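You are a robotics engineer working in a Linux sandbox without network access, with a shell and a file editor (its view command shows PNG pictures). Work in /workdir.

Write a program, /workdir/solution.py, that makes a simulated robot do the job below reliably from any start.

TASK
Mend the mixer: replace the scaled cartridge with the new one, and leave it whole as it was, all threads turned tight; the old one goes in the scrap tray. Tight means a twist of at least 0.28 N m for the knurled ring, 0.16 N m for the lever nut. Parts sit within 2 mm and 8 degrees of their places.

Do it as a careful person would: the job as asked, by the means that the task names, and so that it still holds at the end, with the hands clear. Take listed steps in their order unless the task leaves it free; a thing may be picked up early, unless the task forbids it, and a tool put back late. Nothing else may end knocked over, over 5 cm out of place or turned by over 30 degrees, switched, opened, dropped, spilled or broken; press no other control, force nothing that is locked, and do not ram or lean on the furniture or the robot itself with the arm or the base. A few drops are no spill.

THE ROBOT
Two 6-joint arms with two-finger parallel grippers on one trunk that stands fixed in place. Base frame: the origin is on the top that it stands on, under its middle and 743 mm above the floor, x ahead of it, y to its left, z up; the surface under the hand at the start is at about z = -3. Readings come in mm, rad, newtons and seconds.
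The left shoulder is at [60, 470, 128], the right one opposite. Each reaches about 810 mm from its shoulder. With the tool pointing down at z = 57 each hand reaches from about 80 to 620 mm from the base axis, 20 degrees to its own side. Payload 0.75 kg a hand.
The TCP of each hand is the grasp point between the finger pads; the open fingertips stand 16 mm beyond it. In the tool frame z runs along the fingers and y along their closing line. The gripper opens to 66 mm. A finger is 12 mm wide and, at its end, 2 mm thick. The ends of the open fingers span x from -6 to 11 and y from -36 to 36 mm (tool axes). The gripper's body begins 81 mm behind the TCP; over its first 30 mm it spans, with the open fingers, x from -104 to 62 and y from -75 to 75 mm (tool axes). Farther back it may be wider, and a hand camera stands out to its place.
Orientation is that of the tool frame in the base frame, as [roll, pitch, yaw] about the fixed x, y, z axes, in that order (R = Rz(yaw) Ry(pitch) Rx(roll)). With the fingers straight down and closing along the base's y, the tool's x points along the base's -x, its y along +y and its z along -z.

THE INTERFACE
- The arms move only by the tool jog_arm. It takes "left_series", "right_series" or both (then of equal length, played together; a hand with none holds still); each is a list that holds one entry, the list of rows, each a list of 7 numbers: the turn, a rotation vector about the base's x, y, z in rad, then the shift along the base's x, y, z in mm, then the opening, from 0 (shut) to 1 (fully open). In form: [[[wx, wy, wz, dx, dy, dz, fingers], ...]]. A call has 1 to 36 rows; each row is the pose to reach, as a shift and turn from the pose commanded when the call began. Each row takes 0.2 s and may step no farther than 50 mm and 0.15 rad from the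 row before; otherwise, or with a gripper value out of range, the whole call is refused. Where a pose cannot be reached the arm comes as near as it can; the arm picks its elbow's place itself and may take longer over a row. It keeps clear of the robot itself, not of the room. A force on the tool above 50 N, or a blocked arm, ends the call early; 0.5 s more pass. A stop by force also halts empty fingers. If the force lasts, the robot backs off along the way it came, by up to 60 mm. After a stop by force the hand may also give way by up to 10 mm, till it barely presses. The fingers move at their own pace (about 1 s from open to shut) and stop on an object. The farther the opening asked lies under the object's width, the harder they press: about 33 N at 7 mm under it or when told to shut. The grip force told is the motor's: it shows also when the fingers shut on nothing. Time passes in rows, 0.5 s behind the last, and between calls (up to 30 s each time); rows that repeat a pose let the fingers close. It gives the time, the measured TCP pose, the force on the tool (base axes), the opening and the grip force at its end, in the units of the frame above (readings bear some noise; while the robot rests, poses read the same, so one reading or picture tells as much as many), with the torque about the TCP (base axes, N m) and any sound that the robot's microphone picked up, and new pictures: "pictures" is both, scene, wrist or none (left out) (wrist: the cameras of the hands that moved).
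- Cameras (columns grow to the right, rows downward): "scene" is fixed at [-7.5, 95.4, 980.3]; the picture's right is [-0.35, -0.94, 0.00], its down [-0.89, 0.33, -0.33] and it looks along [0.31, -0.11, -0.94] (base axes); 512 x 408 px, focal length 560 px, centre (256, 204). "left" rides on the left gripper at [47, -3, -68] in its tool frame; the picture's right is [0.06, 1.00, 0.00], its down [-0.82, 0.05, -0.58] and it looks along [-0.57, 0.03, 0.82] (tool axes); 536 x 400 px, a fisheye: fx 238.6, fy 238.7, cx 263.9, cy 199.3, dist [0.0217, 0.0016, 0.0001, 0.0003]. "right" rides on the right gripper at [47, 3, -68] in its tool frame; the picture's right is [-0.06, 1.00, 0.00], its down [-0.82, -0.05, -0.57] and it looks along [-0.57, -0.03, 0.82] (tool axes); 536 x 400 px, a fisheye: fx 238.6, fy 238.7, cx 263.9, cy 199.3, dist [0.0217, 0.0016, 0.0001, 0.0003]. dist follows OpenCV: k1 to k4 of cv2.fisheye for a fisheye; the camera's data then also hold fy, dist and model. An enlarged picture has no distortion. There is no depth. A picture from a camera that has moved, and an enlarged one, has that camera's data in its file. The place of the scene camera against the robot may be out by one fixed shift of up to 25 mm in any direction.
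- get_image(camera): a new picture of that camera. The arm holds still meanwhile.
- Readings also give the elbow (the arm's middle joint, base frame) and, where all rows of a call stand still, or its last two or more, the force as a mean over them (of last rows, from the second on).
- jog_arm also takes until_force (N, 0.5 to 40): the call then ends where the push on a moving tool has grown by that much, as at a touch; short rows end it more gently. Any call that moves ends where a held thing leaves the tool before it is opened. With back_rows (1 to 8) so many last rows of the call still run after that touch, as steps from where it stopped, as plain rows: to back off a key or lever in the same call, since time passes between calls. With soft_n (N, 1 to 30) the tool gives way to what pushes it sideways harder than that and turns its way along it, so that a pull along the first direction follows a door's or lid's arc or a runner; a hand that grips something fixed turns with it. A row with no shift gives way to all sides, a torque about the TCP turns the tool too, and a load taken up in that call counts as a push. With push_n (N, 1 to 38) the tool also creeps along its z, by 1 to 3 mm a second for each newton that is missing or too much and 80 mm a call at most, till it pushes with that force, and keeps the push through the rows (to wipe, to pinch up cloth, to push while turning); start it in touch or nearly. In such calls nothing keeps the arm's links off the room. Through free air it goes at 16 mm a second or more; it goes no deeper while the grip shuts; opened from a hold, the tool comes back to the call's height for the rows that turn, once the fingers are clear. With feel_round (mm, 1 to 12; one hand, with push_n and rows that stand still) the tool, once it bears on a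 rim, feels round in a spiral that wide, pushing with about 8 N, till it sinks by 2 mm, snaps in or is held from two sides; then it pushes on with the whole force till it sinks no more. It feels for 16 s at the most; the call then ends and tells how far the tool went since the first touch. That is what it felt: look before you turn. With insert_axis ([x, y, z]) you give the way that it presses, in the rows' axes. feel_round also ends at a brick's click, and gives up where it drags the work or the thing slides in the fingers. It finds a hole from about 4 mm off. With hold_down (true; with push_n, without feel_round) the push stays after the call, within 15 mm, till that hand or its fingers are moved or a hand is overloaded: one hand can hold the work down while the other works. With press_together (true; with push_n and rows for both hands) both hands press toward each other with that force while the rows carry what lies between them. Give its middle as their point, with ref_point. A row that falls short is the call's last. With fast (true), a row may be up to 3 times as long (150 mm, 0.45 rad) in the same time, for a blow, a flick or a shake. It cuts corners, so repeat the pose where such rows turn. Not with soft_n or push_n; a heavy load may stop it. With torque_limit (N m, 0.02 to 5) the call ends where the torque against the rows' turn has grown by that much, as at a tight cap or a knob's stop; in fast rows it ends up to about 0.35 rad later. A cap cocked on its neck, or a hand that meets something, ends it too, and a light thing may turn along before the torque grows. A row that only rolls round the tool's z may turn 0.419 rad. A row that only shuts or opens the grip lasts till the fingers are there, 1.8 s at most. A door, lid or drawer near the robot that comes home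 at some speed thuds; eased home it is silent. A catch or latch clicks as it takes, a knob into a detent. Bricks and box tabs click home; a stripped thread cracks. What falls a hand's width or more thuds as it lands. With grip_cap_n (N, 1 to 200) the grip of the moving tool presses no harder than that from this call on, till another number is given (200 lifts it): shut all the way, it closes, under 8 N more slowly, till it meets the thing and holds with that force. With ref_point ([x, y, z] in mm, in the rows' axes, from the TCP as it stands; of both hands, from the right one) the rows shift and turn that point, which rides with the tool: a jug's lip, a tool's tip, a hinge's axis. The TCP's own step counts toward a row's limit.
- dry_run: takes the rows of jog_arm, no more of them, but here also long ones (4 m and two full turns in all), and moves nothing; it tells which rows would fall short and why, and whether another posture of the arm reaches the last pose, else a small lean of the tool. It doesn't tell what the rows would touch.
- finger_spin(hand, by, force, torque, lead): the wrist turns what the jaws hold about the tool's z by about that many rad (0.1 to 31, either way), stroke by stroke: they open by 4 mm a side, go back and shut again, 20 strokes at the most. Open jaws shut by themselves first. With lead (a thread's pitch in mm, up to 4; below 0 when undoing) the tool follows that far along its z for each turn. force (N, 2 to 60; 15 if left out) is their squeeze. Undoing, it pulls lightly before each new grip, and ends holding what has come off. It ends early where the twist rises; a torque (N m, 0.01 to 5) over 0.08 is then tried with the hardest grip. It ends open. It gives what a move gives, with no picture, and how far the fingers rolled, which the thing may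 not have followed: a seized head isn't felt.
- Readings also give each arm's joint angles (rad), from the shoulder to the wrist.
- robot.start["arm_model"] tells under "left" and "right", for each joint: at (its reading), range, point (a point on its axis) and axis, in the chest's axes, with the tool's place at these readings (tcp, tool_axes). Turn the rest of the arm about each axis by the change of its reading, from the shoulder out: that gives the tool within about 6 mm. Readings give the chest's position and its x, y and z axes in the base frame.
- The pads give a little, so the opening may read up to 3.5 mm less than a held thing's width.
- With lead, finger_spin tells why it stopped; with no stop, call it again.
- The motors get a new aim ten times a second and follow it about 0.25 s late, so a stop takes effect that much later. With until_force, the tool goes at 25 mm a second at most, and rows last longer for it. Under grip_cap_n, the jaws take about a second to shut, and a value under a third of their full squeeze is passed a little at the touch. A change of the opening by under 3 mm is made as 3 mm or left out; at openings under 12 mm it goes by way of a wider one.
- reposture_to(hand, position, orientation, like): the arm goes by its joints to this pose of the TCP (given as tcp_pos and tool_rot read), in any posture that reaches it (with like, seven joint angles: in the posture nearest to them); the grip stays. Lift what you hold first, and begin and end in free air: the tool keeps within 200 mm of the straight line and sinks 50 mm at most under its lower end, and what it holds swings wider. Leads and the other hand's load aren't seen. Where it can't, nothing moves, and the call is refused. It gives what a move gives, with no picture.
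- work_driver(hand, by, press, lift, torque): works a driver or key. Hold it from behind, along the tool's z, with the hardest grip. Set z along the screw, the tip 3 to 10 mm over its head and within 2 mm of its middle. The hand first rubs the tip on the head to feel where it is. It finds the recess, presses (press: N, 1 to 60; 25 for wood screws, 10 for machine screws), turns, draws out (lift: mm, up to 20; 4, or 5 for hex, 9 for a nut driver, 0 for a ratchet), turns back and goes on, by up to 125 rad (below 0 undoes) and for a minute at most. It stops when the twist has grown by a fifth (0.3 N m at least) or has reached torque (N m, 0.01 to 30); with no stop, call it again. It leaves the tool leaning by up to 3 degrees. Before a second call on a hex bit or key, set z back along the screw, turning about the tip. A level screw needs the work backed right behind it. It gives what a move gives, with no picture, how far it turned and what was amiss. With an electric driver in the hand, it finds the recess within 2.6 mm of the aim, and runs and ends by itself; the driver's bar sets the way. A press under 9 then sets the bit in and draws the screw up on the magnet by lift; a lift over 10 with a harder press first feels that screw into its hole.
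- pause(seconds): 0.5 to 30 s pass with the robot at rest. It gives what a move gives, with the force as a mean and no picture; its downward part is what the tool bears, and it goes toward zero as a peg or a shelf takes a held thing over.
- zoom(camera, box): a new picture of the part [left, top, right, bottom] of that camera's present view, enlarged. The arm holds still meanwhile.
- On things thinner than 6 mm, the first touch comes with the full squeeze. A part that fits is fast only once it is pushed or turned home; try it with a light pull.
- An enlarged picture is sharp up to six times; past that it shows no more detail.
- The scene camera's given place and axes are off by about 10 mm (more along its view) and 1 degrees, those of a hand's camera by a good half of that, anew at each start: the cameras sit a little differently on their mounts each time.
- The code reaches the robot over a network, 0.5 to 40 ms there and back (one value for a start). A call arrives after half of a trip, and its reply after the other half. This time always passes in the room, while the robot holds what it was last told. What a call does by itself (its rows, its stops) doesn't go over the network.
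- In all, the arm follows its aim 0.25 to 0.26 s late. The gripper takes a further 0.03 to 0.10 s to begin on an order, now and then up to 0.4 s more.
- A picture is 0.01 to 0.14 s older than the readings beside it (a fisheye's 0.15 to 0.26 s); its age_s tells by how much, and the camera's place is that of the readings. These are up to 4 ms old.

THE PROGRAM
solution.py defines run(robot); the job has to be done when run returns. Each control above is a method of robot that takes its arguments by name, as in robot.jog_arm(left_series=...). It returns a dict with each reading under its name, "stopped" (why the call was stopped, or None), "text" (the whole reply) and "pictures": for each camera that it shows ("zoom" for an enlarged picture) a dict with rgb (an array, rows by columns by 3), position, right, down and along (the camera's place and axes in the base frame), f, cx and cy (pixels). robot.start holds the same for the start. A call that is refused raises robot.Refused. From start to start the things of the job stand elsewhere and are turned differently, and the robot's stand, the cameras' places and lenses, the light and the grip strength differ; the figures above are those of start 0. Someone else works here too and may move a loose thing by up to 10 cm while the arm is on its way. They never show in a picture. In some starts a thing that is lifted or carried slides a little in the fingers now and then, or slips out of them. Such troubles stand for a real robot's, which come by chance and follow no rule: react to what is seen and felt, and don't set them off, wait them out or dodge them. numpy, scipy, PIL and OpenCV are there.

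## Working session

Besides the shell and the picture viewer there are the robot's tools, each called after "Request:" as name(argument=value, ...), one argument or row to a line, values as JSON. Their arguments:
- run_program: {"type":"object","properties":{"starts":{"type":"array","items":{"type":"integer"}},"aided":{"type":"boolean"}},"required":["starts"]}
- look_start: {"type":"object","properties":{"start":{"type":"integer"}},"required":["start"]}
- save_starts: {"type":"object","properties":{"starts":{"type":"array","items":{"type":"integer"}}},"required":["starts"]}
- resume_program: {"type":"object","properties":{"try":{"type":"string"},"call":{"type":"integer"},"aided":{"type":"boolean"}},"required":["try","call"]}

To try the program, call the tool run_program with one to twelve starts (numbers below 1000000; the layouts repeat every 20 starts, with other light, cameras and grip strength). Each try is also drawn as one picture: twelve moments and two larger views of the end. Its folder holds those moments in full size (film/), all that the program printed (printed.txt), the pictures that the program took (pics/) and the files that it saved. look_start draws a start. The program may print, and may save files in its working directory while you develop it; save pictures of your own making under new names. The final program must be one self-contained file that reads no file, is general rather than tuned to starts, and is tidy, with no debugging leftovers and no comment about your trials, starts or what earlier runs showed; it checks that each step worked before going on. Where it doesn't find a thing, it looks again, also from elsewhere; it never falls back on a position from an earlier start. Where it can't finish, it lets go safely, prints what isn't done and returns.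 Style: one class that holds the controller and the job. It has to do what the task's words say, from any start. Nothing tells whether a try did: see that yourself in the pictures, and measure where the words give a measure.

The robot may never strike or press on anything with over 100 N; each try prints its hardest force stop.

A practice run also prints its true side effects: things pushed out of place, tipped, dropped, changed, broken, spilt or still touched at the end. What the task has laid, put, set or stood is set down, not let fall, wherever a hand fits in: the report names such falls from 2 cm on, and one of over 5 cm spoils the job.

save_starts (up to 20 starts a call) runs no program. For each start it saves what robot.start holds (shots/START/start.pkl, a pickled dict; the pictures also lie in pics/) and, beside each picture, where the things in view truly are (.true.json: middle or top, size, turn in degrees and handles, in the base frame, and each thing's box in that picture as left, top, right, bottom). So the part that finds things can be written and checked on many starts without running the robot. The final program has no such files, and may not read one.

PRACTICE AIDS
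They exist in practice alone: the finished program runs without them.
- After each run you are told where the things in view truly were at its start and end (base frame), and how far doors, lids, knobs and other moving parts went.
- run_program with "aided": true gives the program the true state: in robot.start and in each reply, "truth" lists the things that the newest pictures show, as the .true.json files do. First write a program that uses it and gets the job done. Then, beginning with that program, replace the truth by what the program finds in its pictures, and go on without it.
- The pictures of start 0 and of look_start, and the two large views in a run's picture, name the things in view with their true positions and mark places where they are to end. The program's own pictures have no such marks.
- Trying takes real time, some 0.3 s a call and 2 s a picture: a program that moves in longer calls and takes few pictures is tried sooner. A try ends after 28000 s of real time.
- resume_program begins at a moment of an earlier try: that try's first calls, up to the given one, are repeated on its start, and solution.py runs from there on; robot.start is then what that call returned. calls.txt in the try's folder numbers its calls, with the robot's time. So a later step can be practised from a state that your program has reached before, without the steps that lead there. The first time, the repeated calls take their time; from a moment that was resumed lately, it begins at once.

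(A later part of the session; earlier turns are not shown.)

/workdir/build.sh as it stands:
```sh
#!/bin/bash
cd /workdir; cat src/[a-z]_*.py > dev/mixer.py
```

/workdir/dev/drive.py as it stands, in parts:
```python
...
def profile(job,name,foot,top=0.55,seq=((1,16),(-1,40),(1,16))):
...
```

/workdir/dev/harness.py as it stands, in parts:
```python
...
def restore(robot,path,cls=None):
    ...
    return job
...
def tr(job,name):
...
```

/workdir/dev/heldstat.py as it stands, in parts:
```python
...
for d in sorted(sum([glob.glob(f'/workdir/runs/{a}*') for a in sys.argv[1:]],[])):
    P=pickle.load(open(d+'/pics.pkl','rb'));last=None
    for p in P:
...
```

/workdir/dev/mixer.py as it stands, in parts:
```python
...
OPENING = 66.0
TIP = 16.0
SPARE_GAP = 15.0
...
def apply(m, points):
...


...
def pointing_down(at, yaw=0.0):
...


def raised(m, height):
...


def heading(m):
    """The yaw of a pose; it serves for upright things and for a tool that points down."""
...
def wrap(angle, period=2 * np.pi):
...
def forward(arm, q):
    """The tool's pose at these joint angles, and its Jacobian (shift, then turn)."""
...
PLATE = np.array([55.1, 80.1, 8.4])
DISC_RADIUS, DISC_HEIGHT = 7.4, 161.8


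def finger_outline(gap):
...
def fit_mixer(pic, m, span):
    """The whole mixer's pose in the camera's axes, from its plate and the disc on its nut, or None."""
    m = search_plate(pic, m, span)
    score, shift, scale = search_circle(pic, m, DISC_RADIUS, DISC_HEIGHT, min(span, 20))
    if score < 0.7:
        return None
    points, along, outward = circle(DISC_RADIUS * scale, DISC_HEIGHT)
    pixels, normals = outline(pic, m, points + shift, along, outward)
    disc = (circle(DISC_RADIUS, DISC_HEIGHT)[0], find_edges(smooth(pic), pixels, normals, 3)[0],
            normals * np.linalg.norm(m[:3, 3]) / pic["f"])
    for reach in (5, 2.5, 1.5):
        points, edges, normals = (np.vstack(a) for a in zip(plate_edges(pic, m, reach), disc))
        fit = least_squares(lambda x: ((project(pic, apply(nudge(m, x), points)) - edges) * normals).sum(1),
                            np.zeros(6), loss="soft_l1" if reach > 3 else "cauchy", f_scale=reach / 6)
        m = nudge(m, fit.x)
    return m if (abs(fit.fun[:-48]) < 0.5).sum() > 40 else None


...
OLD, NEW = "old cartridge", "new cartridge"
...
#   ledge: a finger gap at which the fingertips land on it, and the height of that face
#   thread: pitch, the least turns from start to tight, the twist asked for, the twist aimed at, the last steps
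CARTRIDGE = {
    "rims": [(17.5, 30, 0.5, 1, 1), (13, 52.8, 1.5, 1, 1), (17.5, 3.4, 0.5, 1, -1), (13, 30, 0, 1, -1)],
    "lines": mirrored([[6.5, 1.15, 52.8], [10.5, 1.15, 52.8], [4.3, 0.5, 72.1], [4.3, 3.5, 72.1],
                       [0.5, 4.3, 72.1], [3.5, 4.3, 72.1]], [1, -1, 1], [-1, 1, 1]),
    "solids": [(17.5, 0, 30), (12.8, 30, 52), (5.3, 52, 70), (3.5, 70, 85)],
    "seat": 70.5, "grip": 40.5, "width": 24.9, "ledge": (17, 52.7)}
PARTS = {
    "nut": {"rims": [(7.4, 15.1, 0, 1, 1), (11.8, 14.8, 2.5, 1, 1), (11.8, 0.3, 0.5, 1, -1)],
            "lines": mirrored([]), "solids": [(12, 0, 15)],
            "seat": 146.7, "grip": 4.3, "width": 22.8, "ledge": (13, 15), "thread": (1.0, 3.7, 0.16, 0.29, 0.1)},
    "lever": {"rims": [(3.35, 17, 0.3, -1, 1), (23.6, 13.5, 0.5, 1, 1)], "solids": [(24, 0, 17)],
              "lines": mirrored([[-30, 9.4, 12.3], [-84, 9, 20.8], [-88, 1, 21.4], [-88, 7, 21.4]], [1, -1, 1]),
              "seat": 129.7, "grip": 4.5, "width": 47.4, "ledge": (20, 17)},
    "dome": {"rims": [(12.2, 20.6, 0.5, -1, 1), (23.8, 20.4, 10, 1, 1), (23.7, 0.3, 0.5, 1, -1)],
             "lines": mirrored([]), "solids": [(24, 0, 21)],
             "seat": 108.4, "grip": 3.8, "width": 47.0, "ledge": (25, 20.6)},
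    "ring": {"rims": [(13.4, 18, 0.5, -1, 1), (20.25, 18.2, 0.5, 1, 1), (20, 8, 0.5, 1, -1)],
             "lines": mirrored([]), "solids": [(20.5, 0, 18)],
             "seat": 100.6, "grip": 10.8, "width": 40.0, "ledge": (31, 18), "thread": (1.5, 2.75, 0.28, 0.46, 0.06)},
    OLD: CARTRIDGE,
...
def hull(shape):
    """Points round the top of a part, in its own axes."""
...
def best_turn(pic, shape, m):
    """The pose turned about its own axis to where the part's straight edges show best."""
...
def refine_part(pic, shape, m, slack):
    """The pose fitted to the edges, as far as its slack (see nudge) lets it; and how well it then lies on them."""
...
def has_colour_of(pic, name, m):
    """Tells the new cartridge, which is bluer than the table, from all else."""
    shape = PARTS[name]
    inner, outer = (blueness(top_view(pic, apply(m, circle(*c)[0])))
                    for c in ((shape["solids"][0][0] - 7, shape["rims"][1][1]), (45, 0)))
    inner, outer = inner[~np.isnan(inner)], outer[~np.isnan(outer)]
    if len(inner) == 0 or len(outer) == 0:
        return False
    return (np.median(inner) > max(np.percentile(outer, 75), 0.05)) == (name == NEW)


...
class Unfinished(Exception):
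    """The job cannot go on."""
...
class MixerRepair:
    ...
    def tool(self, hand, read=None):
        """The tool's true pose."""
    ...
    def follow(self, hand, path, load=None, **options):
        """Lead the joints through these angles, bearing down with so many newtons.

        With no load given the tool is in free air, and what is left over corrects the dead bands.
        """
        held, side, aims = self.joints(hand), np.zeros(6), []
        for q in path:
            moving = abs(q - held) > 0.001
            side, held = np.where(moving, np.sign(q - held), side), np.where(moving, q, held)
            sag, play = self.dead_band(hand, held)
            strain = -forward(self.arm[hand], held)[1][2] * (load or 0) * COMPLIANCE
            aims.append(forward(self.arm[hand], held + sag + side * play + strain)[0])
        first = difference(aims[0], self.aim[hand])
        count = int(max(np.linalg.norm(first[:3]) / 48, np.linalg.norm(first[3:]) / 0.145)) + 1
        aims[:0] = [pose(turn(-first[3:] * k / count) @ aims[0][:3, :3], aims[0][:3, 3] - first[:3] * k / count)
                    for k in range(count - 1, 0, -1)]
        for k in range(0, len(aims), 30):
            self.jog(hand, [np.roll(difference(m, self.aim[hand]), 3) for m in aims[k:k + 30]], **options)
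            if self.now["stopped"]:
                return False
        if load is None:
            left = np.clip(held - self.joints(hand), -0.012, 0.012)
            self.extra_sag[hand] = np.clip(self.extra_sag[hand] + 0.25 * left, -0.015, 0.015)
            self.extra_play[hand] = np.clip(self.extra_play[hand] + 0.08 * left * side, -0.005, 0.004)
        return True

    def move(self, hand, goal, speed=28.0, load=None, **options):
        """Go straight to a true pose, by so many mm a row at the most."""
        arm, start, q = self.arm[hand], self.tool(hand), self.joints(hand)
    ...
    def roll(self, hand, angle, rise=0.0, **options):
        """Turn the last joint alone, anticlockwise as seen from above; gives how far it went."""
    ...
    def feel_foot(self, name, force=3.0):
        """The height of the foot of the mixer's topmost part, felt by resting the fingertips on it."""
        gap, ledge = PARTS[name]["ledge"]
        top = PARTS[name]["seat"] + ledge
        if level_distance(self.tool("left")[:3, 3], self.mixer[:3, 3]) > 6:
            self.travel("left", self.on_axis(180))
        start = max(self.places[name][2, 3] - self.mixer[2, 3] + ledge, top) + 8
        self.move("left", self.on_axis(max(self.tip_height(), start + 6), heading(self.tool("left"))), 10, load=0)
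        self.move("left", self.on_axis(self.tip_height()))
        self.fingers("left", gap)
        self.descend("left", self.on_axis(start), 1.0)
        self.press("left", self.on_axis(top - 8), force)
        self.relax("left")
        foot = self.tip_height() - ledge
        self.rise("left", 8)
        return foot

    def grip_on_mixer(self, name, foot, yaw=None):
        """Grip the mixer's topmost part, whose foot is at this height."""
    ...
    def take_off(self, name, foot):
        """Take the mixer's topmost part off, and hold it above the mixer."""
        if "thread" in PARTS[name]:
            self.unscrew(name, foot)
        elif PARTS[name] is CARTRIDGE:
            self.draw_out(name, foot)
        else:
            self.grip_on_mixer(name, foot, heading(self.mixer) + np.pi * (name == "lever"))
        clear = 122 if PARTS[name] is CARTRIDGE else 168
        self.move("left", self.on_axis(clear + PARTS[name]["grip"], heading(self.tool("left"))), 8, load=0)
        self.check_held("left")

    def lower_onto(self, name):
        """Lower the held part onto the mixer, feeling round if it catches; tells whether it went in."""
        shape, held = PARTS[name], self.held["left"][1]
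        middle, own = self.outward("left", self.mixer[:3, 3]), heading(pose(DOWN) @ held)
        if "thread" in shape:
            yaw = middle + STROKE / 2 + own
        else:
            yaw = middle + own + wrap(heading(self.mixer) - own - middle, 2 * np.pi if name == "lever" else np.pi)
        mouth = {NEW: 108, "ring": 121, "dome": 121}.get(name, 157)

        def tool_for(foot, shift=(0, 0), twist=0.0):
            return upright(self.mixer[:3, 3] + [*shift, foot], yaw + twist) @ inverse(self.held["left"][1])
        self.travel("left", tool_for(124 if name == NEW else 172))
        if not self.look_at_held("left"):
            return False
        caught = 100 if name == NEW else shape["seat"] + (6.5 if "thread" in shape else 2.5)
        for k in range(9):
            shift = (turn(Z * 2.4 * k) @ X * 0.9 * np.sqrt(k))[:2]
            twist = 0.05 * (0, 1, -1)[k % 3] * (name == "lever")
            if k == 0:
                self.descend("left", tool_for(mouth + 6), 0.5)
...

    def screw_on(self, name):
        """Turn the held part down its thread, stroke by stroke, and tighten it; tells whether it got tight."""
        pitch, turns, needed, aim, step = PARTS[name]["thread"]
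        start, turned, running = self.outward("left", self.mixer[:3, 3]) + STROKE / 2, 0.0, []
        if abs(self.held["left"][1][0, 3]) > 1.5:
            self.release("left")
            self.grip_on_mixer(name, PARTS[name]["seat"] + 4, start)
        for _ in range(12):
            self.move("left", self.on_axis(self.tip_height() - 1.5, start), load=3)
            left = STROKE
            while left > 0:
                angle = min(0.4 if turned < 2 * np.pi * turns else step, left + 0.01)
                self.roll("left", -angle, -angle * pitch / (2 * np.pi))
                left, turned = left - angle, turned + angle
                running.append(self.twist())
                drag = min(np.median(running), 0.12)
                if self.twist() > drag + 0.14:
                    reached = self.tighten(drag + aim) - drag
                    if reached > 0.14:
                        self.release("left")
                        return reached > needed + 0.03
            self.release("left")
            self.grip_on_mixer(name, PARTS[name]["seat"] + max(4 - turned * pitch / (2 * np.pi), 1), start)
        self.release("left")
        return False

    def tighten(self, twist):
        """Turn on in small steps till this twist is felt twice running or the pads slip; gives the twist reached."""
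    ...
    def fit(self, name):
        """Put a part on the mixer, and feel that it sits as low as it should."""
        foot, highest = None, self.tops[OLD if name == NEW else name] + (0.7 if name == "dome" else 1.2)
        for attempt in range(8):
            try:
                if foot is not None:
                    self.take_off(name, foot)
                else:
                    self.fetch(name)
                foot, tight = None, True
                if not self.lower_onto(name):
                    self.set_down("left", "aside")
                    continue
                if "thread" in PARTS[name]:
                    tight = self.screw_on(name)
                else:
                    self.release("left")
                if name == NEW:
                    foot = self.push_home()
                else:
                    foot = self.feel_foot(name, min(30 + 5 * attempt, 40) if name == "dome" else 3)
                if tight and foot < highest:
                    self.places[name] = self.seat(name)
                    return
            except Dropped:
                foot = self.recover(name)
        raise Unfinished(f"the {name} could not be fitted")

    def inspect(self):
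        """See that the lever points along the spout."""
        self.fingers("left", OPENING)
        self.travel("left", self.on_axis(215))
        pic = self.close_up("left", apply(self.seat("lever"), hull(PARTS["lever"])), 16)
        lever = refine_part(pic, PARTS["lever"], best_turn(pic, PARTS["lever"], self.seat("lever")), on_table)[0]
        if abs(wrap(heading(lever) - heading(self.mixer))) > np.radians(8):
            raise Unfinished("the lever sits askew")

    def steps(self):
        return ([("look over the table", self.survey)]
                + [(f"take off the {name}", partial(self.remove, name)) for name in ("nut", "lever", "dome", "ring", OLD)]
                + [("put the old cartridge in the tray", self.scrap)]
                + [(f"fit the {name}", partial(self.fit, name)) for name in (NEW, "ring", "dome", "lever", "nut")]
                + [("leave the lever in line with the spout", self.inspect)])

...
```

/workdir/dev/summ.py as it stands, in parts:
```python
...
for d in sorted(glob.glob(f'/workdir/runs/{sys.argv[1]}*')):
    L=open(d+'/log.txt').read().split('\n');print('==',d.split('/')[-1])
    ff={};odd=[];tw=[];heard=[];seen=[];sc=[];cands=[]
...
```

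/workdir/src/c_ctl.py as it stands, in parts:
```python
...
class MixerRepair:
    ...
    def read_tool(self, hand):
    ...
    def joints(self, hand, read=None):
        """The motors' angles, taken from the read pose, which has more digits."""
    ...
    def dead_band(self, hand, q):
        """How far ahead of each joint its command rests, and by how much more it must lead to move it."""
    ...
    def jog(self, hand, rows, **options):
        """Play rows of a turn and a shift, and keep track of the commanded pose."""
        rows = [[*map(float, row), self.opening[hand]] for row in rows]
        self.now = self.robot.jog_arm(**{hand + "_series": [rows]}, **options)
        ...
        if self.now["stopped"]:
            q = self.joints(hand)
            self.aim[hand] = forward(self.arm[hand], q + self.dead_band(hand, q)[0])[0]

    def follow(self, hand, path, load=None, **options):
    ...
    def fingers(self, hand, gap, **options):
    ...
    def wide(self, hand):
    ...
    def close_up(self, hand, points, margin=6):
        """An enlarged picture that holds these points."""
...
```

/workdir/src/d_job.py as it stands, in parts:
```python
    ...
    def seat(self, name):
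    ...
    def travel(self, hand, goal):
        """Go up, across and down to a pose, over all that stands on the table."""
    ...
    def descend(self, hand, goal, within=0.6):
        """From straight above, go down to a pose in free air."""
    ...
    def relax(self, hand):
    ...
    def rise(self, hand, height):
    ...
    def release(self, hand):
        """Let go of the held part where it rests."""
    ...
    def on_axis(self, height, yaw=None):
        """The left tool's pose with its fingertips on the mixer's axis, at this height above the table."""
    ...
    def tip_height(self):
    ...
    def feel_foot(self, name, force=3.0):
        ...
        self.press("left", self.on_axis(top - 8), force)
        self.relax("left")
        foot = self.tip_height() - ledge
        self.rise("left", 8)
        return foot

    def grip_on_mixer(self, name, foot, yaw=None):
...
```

```bash
cd /workdir && python3 - <<'E'
import json,glob
for s in range(20):
    f=glob.glob(f'shots/{s}/**/*scene*.true.json',recursive=True)
    if not f: print(s,'none');continue
    T=json.load(open(f[0]))
    if s==0: print(json.dumps(T)[:3000])
    T=T if isinstance(T,list) else T.get('things',T)
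    print(s,' | '.join(f"{t['name'][:12]} {[round(v) for v in t['centre'][:2]]} {t['yaw']}/{t['tilt']}" for t in T if 'centre' in t and ('cartr' in t['name'] or 'lever'==t['name'] or 'tray' in t['name'] or 'dome' in t['name'])))
E
ls runs | tr '\n' ' '
```

```text
{"time_s": 0.0, "things": [{"name": "new cartridge", "centre": [203.0, -136.0, 41.0], "size": [35.0, 35.0, 87.0], "yaw": -110.0, "tilt": 0, "foot_top_z": [-3.0, 84.0], "box": [328, 216, 349, 241]}, {"name": "mixer lever", "centre": [250.0, 59.0, 138.0], "size": [48.0, 113.0, 22.0], "yaw": -93.0, "tilt": 0, "foot_top_z": [127.0, 149.0], "box": [203, 187, 239, 253]}, {"name": "dome cover", "centre": [282.0, 57.0, 116.0], "size": [48.0, 48.0, 21.0], "yaw": -93.0, "tilt": 0, "foot_top_z": [105.0, 126.0], "box": [204, 206, 234, 222]}, {"name": "lever nut", "centre": [282.0, 57.0, 151.0], "size": [24.0, 24.0, 15.0], "yaw": -93.0, "tilt": 0, "foot_top_z": [144.0, 159.0], "box": [209, 190, 225, 208]}, {"name": "scrap tray", "top": [331.0, -168.0, 1.0], "size": [154.0, 114.0], "yaw": -111.0}, {"name": "scrap tray", "centre": [331.0, -168.0, 12.0], "size": [160.0, 120.0, 30.0], "yaw": -111.0, "tilt": 0, "foot_top_z": [-3.0, 27.0], "box": [285, 130, 373, 196]}, {"name": "leaflet", "centre": [606.0, 2.0, 130.0], "size": [420.0, 193.0, 265.0], "yaw": -98.0, "tilt": 0, "foot_top_z": [-3.0, 263.0], "box": [53, 0, 310, 135]}]}
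0 new cartridg [203, -136] -110.0/0 | dome cover [282, 57] -93.0/0 | scrap tray [331, -168] -111.0/0
1 new cartridg [253, 282] -60.0/0 | dome cover [179, 195] -77.0/0
2 new cartridg [88, 28] -6.0/0 | dome cover [302, 79] -105.0/0 | scrap tray [277, -187] -95.0/0
3 new cartridg [120, 39] -60.0/0 | dome cover [298, 101] -103.0/0 | scrap tray [277, -203] -127.0/0
4 new cartridg [125, 55] -140.0/0 | dome cover [274, 132] -98.0/0
5 new cartridg [273, -53] -56.0/0 | dome cover [321, 79] -85.0/0 | scrap tray [459, -159] -158.0/0
6 new cartridg [172, -131] -110.0/0 | dome cover [235, 126] -83.0/0 | scrap tray [335, -112] -92.0/0
7 new cartridg [166, -102] -107.0/0 | dome cover [262, 109] -91.0/0 | scrap tray [317, -156] -92.0/0
8 new cartridg [125, 25] -89.0/0 | dome cover [223, 67] -95.0/0 | scrap tray [274, -217] -106.0/0
9 new cartridg [230, -69] -25.0/0 | dome cover [285, 144] -93.0/0 | scrap tray [343, -46] -94.0/0
10 new cartridg [36, 125] -148.0/0 | dome cover [222, 222] -76.0/0
11 new cartridg [173, 14] -91.0/0 | dome cover [297, 114] -98.0/0
12 new cartridg [207, -22] -133.0/0 | dome cover [307, 110] -88.0/0 | scrap tray [339, -132] -102.0/0
13 new cartridg [325, 151] -111.0/0 | dome cover [224, 144] -92.0/0
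14 new cartridg [142, 8] -67.0/0 | dome cover [245, 166] -78.0/0
15 new cartridg [135, 14] -41.0/0 | dome cover [309, 98] -88.0/0 | scrap tray [388, -49] 7.0/0
16 new cartridg [111, 152] 35.0/0 | dome cover [225, 73] -78.0/0
17 new cartridg [147, -30] -149.0/0 | dome cover [315, 136] -85.0/0 | scrap tray [432, -88] -86.0/0
18 new cartridg [120, -93] -178.0/0 | dome cover [248, 94] -93.0/0 | scrap tray [283, -221] -77.0/0
19 new cartridg [161, 93] -85.0/0 | dome cover [273, 102] -103.0/0 | scrap tray [158, -83] -150.0/0
002_start0 003_start0 004_start0 004_start6 005_start0 005_start1 005_start5 006_start5 006_start6 007_start5 008_start5 009_start5 010_start5 011_start5 012_start5 013_start5 014_start5 015_start5 016_start5 017_start5 017_start6 018_start5 019_start5 020_start5 021_start5 022_start5 023_start5 024_start5 025_start5 026_start0 026_start10 026_start11 026_start15 026_start19 026_start8 027_start5 028_start5 029_start0 030_start0 031_start0 032_start0 033_start0 034_start0 035_start0 036_start101 036_start102 036_start108 036_start110 036_start113 036_start119 037_start203 037_start204 037_start205 037_start206 037_start207 037_start209 037_start211 037_start212 037_start214 037_start215 037_start216 037_start217 
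```

View /workdir/runs/037_start209/film.png

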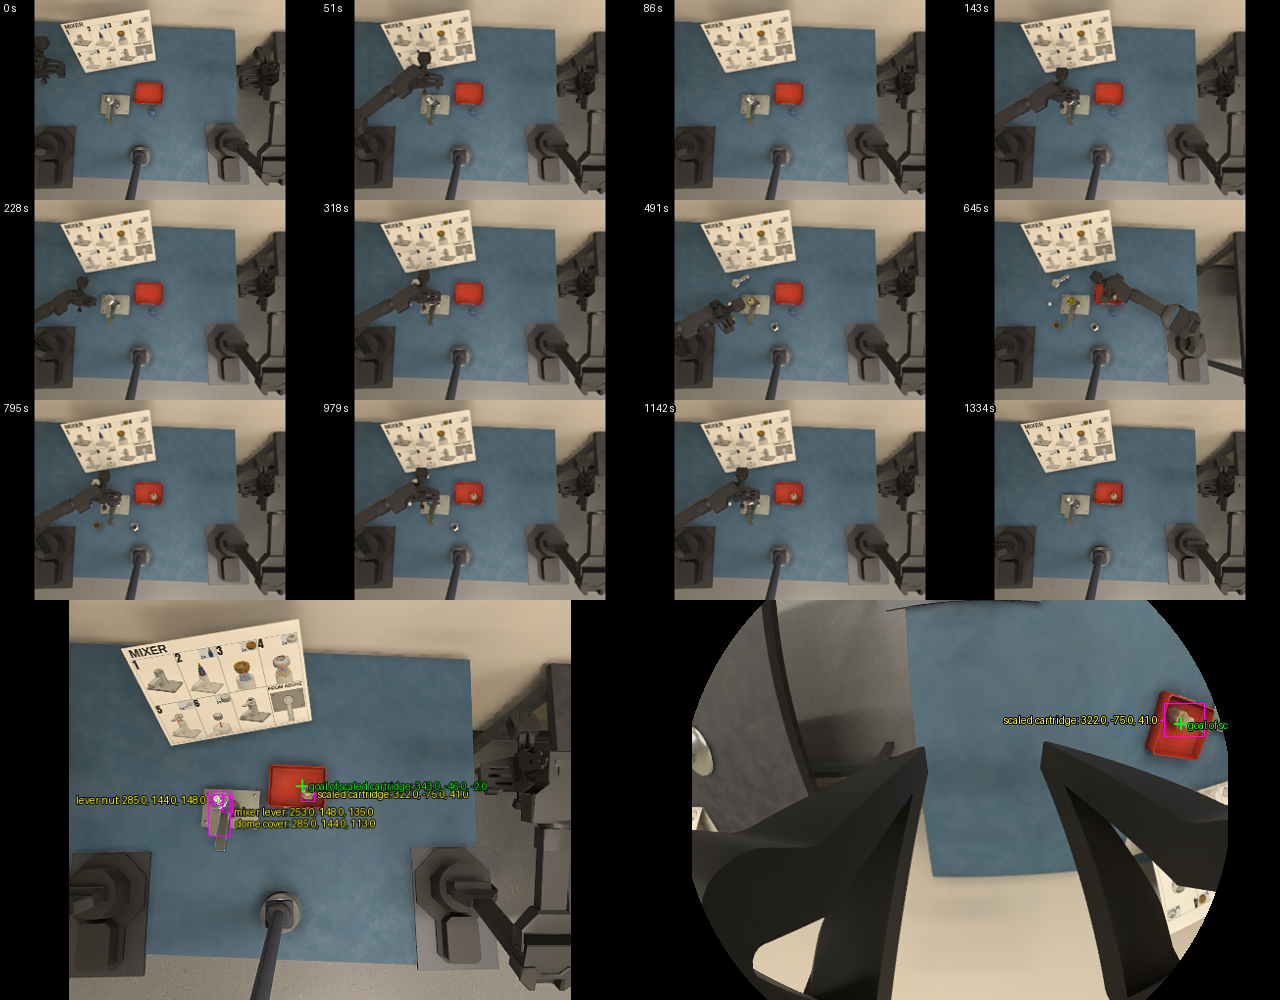

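```bash
cd /workdir && mkdir -p /tmp/v && rm -f /tmp/v/* && python3 - <<'E'
import sys,pickle,glob,re
sys.path.insert(0,'dev')
from mixer import *
k=0
for d in sorted(glob.glob('runs/037_*')):
    L=open(d+'/log.txt').read()
    ns=[int(m[1]) for m in re.finditer(r'\[(\d+)\] look_for \w+ new cartridge',L)]
    P=pickle.load(open(d+'/pics.pkl','rb'))
    for p in P:
        if p['n'] in ns[1:2]:
            im=p['pic']['rgb'];t=p['truth'].get('new cartridge')
            rel=(np.degrees(heading(p['pic']['tool']))-t['yaw']-90+180)%360-180
            im=np.ascontiguousarray(im[...,::-1]);cv2.putText(im,f"{rel:.0f}",(5,30),0,1,(0,0,255),2)
            cv2.imwrite(f'/tmp/v/c{k:02d}.png',im);k+=1
E
python3 mont.py /tmp/v/c*.png -c 4 -s 420
```

```text
(no output)
```

View /workdir/m.png

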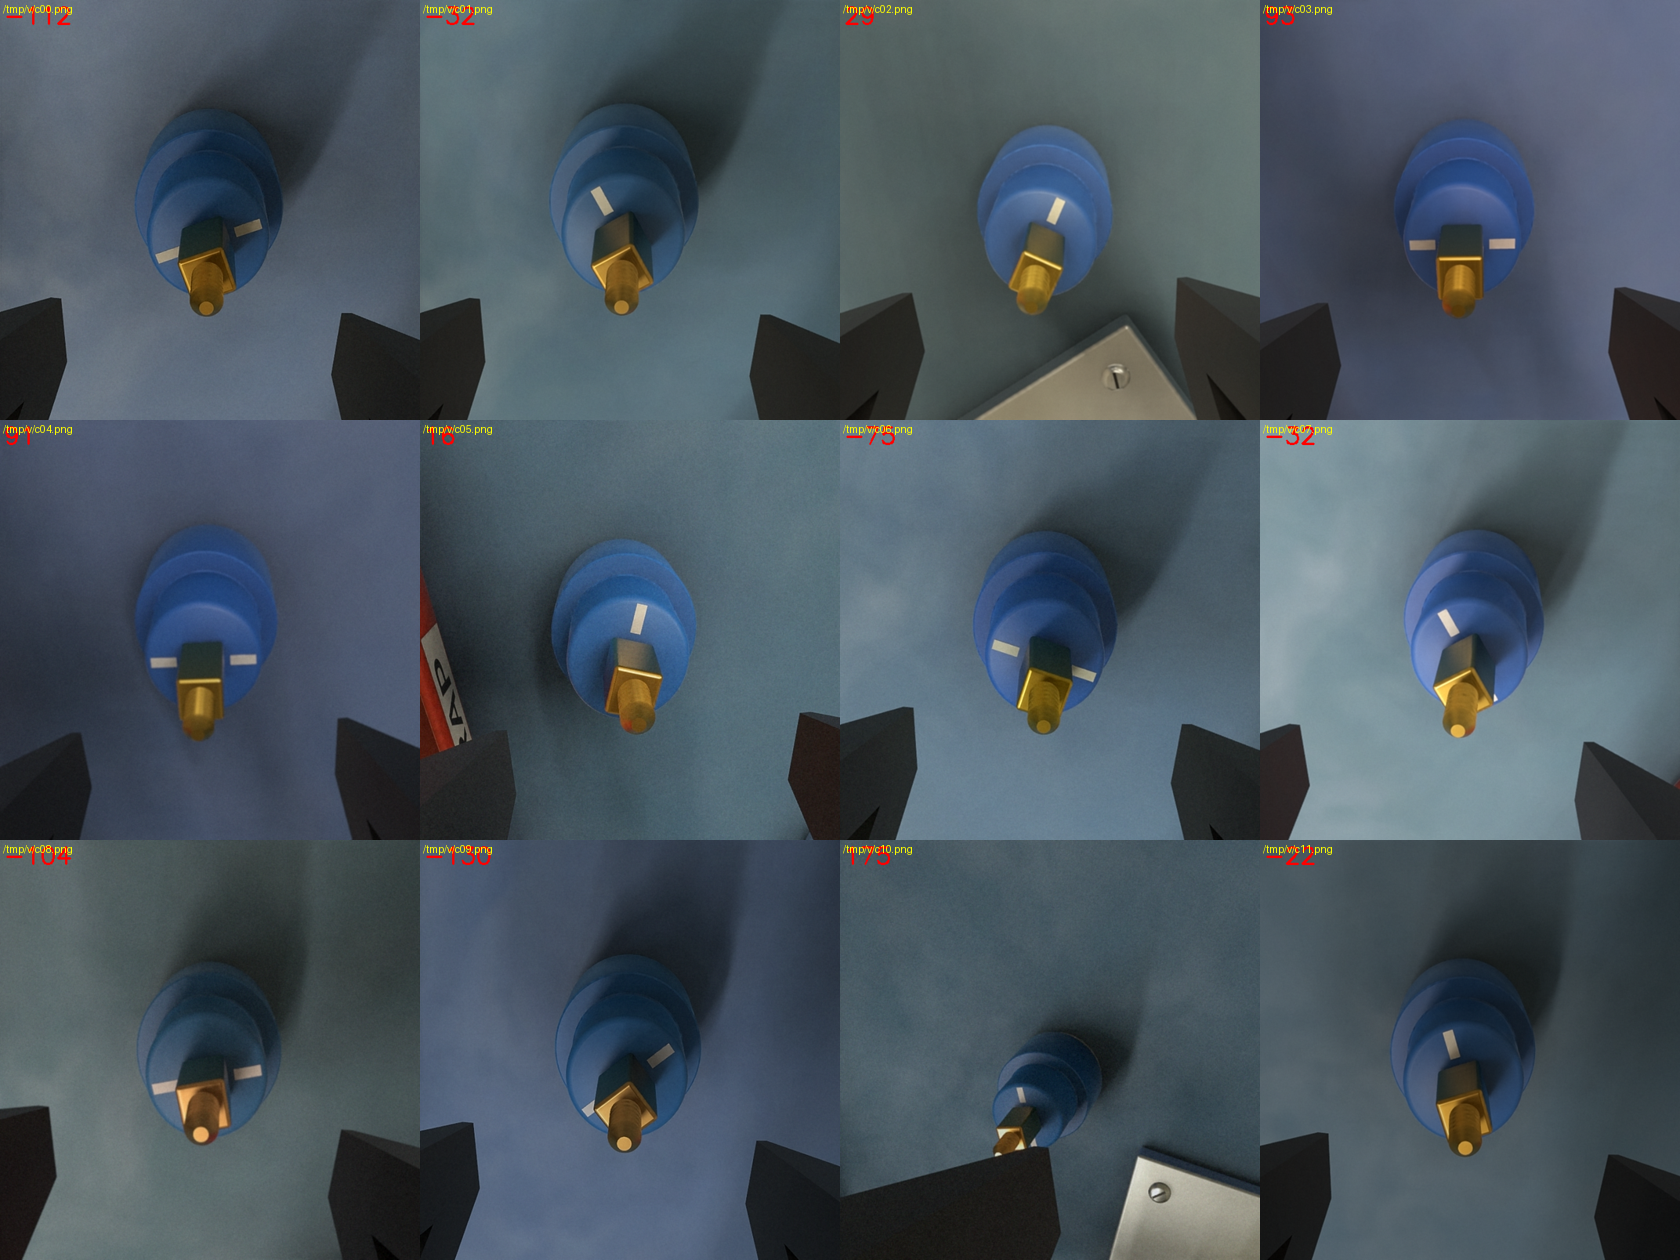

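```bash
cd /workdir && python3 - <<'E'
import re
def sub(f,a,b):
    s=open(f).read();assert s.count(a)==1,(f,a,s.count(a));open(f,'w').write(s.replace(a,b))
sub('src/c_ctl.py','''            q = self.joints(hand)
            self.aim[hand] = forward(self.arm[hand], q + self.dead_band(hand, q)[0])[0]
''','''            self.aim[hand] = self.read_tool(hand)
''')
sub('src/d_job.py','''        self.relax("left")
        foot = self.tip_height() - ledge
        self.rise("left", 8)
''','''        foot = self.tip_height() - ledge
        self.relax("left")
        self.rise("left", 8)
''')
E
cat > dev/ed.py <<'E'
def sub(f,a,b):
    f='/workdir/src/'+f;s=open(f).read();assert s.count(a)==1,(f,a,s.count(a));open(f,'w').write(s.replace(a,b))
E
./build.sh; grep -A40 "fit the nut" runs/037_start209/log.txt | cut -c1-200 | tail -28
cat > solution.py <<'E'
import sys; sys.path.insert(0,'/workdir/dev')
from drive import *
def skew(job):
    job.fingers("left", OPENING)
    job.travel("left", job.on_axis(215))
    pic = job.close_up("left", apply(job.seat("lever"), hull(PARTS["lever"])), 16)
    lever = refine_part(pic, PARTS["lever"], best_turn(pic, PARTS["lever"], job.seat("lever")), on_table)[0]
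    job.wide('left')
    print('skew',np.degrees(wrap(heading(lever) - heading(job.mixer))).round(1));print(*[tr(job,n) for n in('mixer lever','lever nut')],sep='\n')
def run(robot):
    job=restore(robot,'/workdir/runs/037_start209/cp_11.pkl',Dev)
    skew(job)
    for y in (0,8,-8,0):
        goal=job.mixer@pointing_down([-65,y,139+TIP])
        job.fingers('left',48);job.travel('left',raised(goal,35));job.descend('left',goal)
        job.fingers('left',19);print(y,rel(job));job.fingers('left',40);job.rise('left',35)
        skew(job)
        if y==0:
            job.travel('left',job.on_axis(180))
            profile(job,'nut',146,0.3,((-1,10),));job.release('left');job.rise('left',30);skew(job)
E
```

```text
[870] lower_onto nut -> True 
> screw_on nut
   rolls *0 *-1 *2 *0 *1 *6 *-2 *-1 *1 *2 *-1 *2 -1
 [886] release left -> None tip [  0.6  -0.9 153.7] tilt [-0.8  0. ] yaw 167.1 gap 37.7 grip 0.1 F [1.1, -1.8, 0.5] Tz -0.02
 [891] grip left nut [285.5 145.8 146.4]@-3 -> True tip [  0.    0.5 153.8] tilt [-0.3 -0.1] yaw 88.2 gap 22.9 grip 32.6 F [-2.7, 4.4, -0.2] Tz 0.0 held [ 0.5  0.  19.9] pitch 0.3
   rolls *2 *3 *-1 *-1 *-4 *0 *0 *1 *-1 *2 *5 *0 4
 [907] release left -> None tip [ -0.4  -1.2 153.2] tilt [-0.3  0.3] yaw 167.5 gap 38.0 grip 0.2 F [2.0, -3.7, 1.0] Tz 0.01
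 [912] grip left nut [285.5 145.8 145.6]@-3 -> True tip [ -0.2  -0.4 151.8] tilt [-0.1  0.1] yaw 88.2 gap 22.9 grip 32.8 F [2.6, -2.9, 3.9] Tz 0.03 held [-0.4  0.  18.7] pitch 0.1
   rolls *7 *0 *2 *8 *1 *6 *3 *4 *-1 *3 *2 *1 -2
 [928] release left -> None tip [  0.4  -0.4 150.7] tilt [-0.8 -0.3] yaw 167.1 gap 38.0 grip 0.1 F [1.2, -1.8, 0.8] Tz -0.03
 [932] grip left nut [285.5 145.8 144.8]@-3 -> True tip [  0.2   0.3 152.6] tilt [-0.3 -0.4] yaw 88.2 gap 22.6 grip 32.9 F [-1.7, 2.0, -0.2] Tz 0.01 held [ 0.3  0.  20.3] pitch 0.3
   rolls *5 *1 *1 *0 *-2 *2 *-2 *-1 *3 *3 *0 *3 4
 [948] release left -> None tip [ -0.3  -1.2 151.8] tilt [-0.5  0.4] yaw 167.0 gap 37.7 grip 0.1 F [2.2, -2.2, 1.2] Tz 0.02
 [953] grip left nut [285.5 145.8 144.2]@-3 -> True tip [  0.4  -0.  152.2] tilt [-0.   0.1] yaw 88.2 gap 22.9 grip 33.0 F [0.5, -1.2, 0.2] Tz -0.06 held [-0.   0.  20.5] pitch 0.0
   rolls *5 *3 *5 *3 *2 *3 *-3 *3 *4 *1 4 5 3 0 1 1 4 2 3 4
 [976] release left -> None tip [  0.   -0.  150.9] tilt [-0.7 -0.4] yaw 166.9 gap 38.0 grip 0.1 F [-0.3, -0.4, 0.4] Tz -0.01
 [982] grip left nut [285.5 145.8 144.2]@-3 -> True tip [  0.1  -1.  151.8] tilt [-0.3 -0. ] yaw 88.3 gap 22.6 grip 32.9 F [0.7, -1.7, 1.4] Tz 0.02 held [-1.   0.  20.1] pitch 0.3
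   rolls 8 4 2 2 7 12 24
   rolls 25 28 32 31 31 31 33 35
 [998] tighten 0.31 -> 0.33 tip [ -0.9  -1.2 151.5] tilt [-0.2 -0.1] yaw 43.4 gap 22.6 grip 33.4 F [-1.9, 0.3, 10.1] Tz 0.35
 [1000] release left -> None tip [ -1.   -1.2 151.5] tilt [-0.2 -0.1] yaw 43.3 gap 37.7 grip 0.0 F [-0.6, 2.7, -0.1] Tz -0.03
[1000] screw_on nut -> True 
 [1011] press left [285.5 145.8 166.2]@-3 3 -> 6.04 tip [  0.   -0.2 159.7] tilt [-0.2 -0.2] yaw -0.1 gap 13.0 grip 0.8 F [-0.6, 0.5, 13.2] Tz -0.03
[1013] feel_foot nut 3 -> 144.74 
== checkpoint 11 call 1013 t 1323.4
# 12 leave the lever in line with the spout
 cand [285.6 145.8 126.2]@-7 0.65
== checkpoint 12 call 1017 t 1327.6
```

Request:
resume_program(
  try="037_start209",
  call=1013,
  aided=true,
)

```text
start 209: the program ran to its end; ended at 1484 s after 136 calls; force stops 0; side effects: none; picture: runs/038_start209/film.png
truly, at the start (base frame, mm): new cartridge middle [230.0, -69.0, 37.0], turned -25.0 degrees; mixer lever middle [253.0, 146.0, 134.0], turned -93.0 degrees; dome cover middle [285.0, 144.0, 113.0], turned -93.0 degrees; lever nut middle [285.0, 144.0, 149.0], turned 51.0 degrees; scrap tray top [343.0, -46.0, -2.0], turned -94.0 degrees; leaflet middle [606.0, 133.0, 127.0], turned -80.0 degrees
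truly, at the end (base frame, mm): mixer lever middle [253.0, 146.0, 135.0], turned -94.0 degrees; dome cover middle [285.0, 144.0, 113.0], turned -178.0 degrees; lever nut middle [285.0, 144.0, 148.0], turned 31.0 degrees; scaled cartridge middle [322.0, -75.0, 41.0], turned 179.0 degrees; scrap tray top [343.0, -46.0, -2.0], turned -94.0 degrees; scrap tray middle [343.0, -46.0, 9.0], turned -94.0 degrees; leaflet middle [606.0, 133.0, 127.0], turned -80.0 degrees
skew -4.0
mixer lever: [253. 148. 135.] yaw -97.0 tilt 0 z [124.0, 146.0] size [48.0, 113.0, 22.0]
lever nut: [285. 144. 148.] yaw 32.0 tilt 0 z [141.0, 156.0] size [24.0, 24.0, 15.0]
0 tip [-65.6   1.3 139. ] tilt [0.4 0. ] yaw 0.2 gap 20.0 grip 4.1 F [-0.4, 0.4, 0.0] Tz 0.01
skew -1.3
mixer lever: [253. 146. 135.] yaw -94.0 tilt 0 z [124.0, 146.0] size [48.0, 113.0, 22.0]
lever nut: [285. 144. 148.] yaw 34.0 tilt 0 z [141.0, 156.0] size [24.0, 24.0, 15.0]
nut -1 -56:27 -58:28 -60:25 -63:22 -66:16 -68:18 -70:21 -72:30 -74:34
skew -1.5
mixer lever: [253. 146. 135.] yaw -94.0 tilt 0 z [124.0, 146.0] size [48.0, 113.0, 22.0]
lever nut: [285. 144. 148.] yaw 31.0 tilt 0 z [141.0, 156.0] size [24.0, 24.0, 15.0]
8 tip [-65.6   7.4 139.3] tilt [ 0.6 -0.2] yaw -0.3 gap 20.8 grip 9.3 F [1.2, -2.2, 0.0] Tz -0.12
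skew -6.4
mixer lever: [253. 149. 135.] yaw -99.0 tilt 0 z [124.0, 146.0] size [48.0, 113.0, 22.0]
lever nut: [285. 144. 148.] yaw 27.0 tilt 0 z [141.0, 156.0] size [24.0, 24.0, 15.0]
-8 tip [-65.9  -0.1 143.4] tilt [0.6 0.4] yaw 0.2 gap 20.5 grip 5.9 F [-7.0, 10.5, 34.6] Tz 0.08
skew -2.7
mixer lever: [253. 147. 135.] yaw -96.0 tilt 0 z [124.0, 146.0] size [48.0, 113.0, 22.0]
lever nut: [285. 144. 148.] yaw 31.0 tilt 0 z [141.0, 156.0] size [24.0, 24.0, 15.0]
0 tip [-65.4   0.6 139. ] tilt [0.2 0.3] yaw -0.2 gap 20.0 grip 3.0 F [-0.5, 0.1, 3.4] Tz -0.03
skew -0.7
mixer lever: [253. 146. 135.] yaw -94.0 tilt 0 z [124.0, 146.0] size [48.0, 113.0, 22.0]
lever nut: [285. 144. 148.] yaw 33.0 tilt 0 z [141.0, 156.0] size [24.0, 24.0, 15.0]
nut -1 -56:26 -58:26 -60:27 -63:20 -66:15 -68:16 -70:21 -72:24 -73:33
skew -0.2
mixer lever: [253. 146. 135.] yaw -94.0 tilt 0 z [124.0, 146.0] size [48.0, 113.0, 22.0]
lever nut: [285. 144. 148.] yaw 31.0 tilt 0 z [141.0, 156.0] size [24.0, 24.0, 15.0]
```

```bash
cd /workdir && PYTHONPATH=dev python3 - <<'E'
from ed import sub
sub('d_job.py','''    def inspect(self):
        """See that the lever points along the spout."""
        self.fingers("left", OPENING)
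        self.travel("left", self.on_axis(215))
        pic = self.close_up("left", apply(self.seat("lever"), hull(PARTS["lever"])), 16)
        lever = refine_part(pic, PARTS["lever"], best_turn(pic, PARTS["lever"], self.seat("lever")), on_table)[0]
        if abs(wrap(heading(lever) - heading(self.mixer))) > np.radians(8):
            raise Unfinished("the lever sits askew")
''','''    def lever_skew(self):
        """By how many degrees the lever is seen to be out of line with the spout."""
        self.fingers("left", OPENING)
        self.travel("left", self.on_axis(215))
        pic = self.close_up("left", apply(self.seat("lever"), hull(PARTS["lever"])), 16)
        lever = refine_part(pic, PARTS["lever"], best_turn(pic, PARTS["lever"], self.seat("lever")), on_table)[0]
        return np.degrees(abs(wrap(heading(lever) - heading(self.mixer))))

    def straighten(self):
        """If the nut has taken the lever along, pinch its handle back into line and try the nut's twist again."""
        needed, aim = PARTS["nut"]["thread"][2:4]
        astride = self.mixer @ pointing_down(HANDLE + Z * TIP)
        for allowed in (2, 3, 7):
            if self.lever_skew() < allowed:
                return
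            self.travel("left", raised(astride, 35))
            self.descend("left", astride)
            self.fingers("left", HANDLE_WIDTH)
            self.fingers("left", HANDLE_WIDTH + SPARE_GAP)
            self.travel("left", self.on_axis(180))
            self.grip_on_mixer("nut", PARTS["nut"]["seat"])
            self.roll("left", -0.06)
            reached = self.tighten(aim)
            self.release("left")
            if reached < needed + 0.05:
                raise Unfinished("the nut does not stay tight")
        raise Unfinished("the lever sits askew")
''')
sub('d_job.py','self.inspect)','self.straighten)')
sub('b_vis.py','DISC_RADIUS, DISC_HEIGHT = 7.4, 161.8\n','DISC_RADIUS, DISC_HEIGHT = 7.4, 161.8\nHANDLE, HANDLE_WIDTH = np.array([-65.0, 0, 139]), 19.0\n')
sub('d_job.py','''        """Lower the held part onto the mixer, feeling round if it catches; tells whether it went in."""''',
'''        """Lower the held part onto the mixer, feeling round if it catches; gives its foot's height if it went in."""''')
sub('d_job.py','''        mouth = {NEW: 108, "ring": 121, "dome": 121}.get(name, 157)
''','''        clear, mouth, caught = shape["entry"]
''')
sub('d_job.py','tool_for(124 if name == NEW else 172))','tool_for(clear))')
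sub('d_job.py','''            return False
        caught = 100 if name == NEW else shape["seat"] + (6.5 if "thread" in shape else 2.5)
''','''            return None
''')
sub('d_job.py','''                return True
        self.rise("left", (124 if name == NEW else 172) - foot)
        return False
''','''                return foot
        self.rise("left", clear - foot)
''')
sub('d_job.py','''        clear = 122 if PARTS[name] is CARTRIDGE else 168
        self.move("left", self.on_axis(clear + PARTS[name]["grip"], heading(self.tool("left"))), 8, load=0)
''','''        clear = PARTS[name]["entry"][0] + PARTS[name]["grip"] - 3
        self.move("left", self.on_axis(clear, heading(self.tool("left"))), 8, load=0)
''')
sub('d_job.py','def screw_on(self, name):','def screw_on(self, name, foot):')
sub('d_job.py','''        if abs(self.held["left"][1][0, 3]) > 1.5:
            self.release("left")
            self.grip_on_mixer(name, PARTS[name]["seat"] + 4, start)
''','''        if abs(self.held["left"][1][0, 3]) > 1.5 or foot > PARTS[name]["seat"] + 6.5:
            self.release("left")
            self.grip_on_mixer(name, self.feel_foot(name), start)
''')
sub('d_job.py','''                if not self.lower_onto(name):
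''','''                if (entered := self.lower_onto(name)) is None:
''')
sub('d_job.py','tight = self.screw_on(name)','tight = self.screw_on(name, entered)')
sub('b_wparts.py','''#   thread: pitch''','''#   entry: its foot's height where it is clear of the mixer, where it meets it and where it cannot fall off
#   thread: pitch''')
sub('b_wparts.py','"ledge": (17, 52.7)}','"ledge": (17, 52.7), "entry": (124, 108, 100)}')
sub('b_wparts.py','''"ledge": (13, 15), "thread"''','''"ledge": (13, 15), "entry": (172, 157, 153.2),
            "thread"''')
sub('b_wparts.py','"ledge": (20, 17)}','"ledge": (20, 17), "entry": (172, 157, 135)}')
sub('b_wparts.py','"ledge": (25, 20.6)}','"ledge": (25, 20.6), "entry": (172, 121, 114)}')
sub('b_wparts.py','''"ledge": (31, 18), "thread"''','''"ledge": (31, 18), "entry": (172, 121, 114),
             "thread"''')
E
./build.sh; cp dev/mixer.py solution.py; python3 -c "import solution"; grep -h "press left" runs/037_start20[3-7]/log.txt | awk '{print $0}' | grep -c . ; grep -h -A4 "> lower_onto" runs/037_*/log.txt | grep -E "lower_onto (lever|nut|dome|ring)$|press" | sed -E 's/.*-> ([0-9.-]+) tip.*/\1/' | tr '\n' ' ' | sed 's/> lower_onto//g'
```

```text
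107
4.47 4.64  ring 9.88  dome 3.85  lever 5.12  nut 8.39 3.11 1.50  ring 8.90  dome 5.10  dome 6.02  lever 5.19  nut 8.35 3.44 3.44  ring 9.47  dome 5.90  lever 5.65  nut 9.62 4.09 3.99  ring 9.72  dome 6.29  lever 5.83  nut 9.36 4.72 4.63  ring 10.04  dome 5.18  lever 3.39  nut 8.42 4.39 4.29  ring 10.73  dome 5.49  lever 5.54  nut 9.19 3.52 3.02  ring 9.43  dome 5.56  lever  lever 5.22  nut 8.97 3.26 -0.66  ring 9.35  dome 3.90  lever 3.95  nut 6.79 2.99 2.66  ring 8.96  dome 4.89  lever 4.36  nut 7.44 4.22 3.92  ring 9.76  dome 6.20  lever 6.43  nut 9.79 3.36 3.40  ring 9.24  dome 6.02  lever  lever 3.49  nut 9.04 4.24 3.94  ring 13.66 13.86  ring 9.80  dome 4.28  dome 7.22  lever  lever 5.17  nut 8.79 
```

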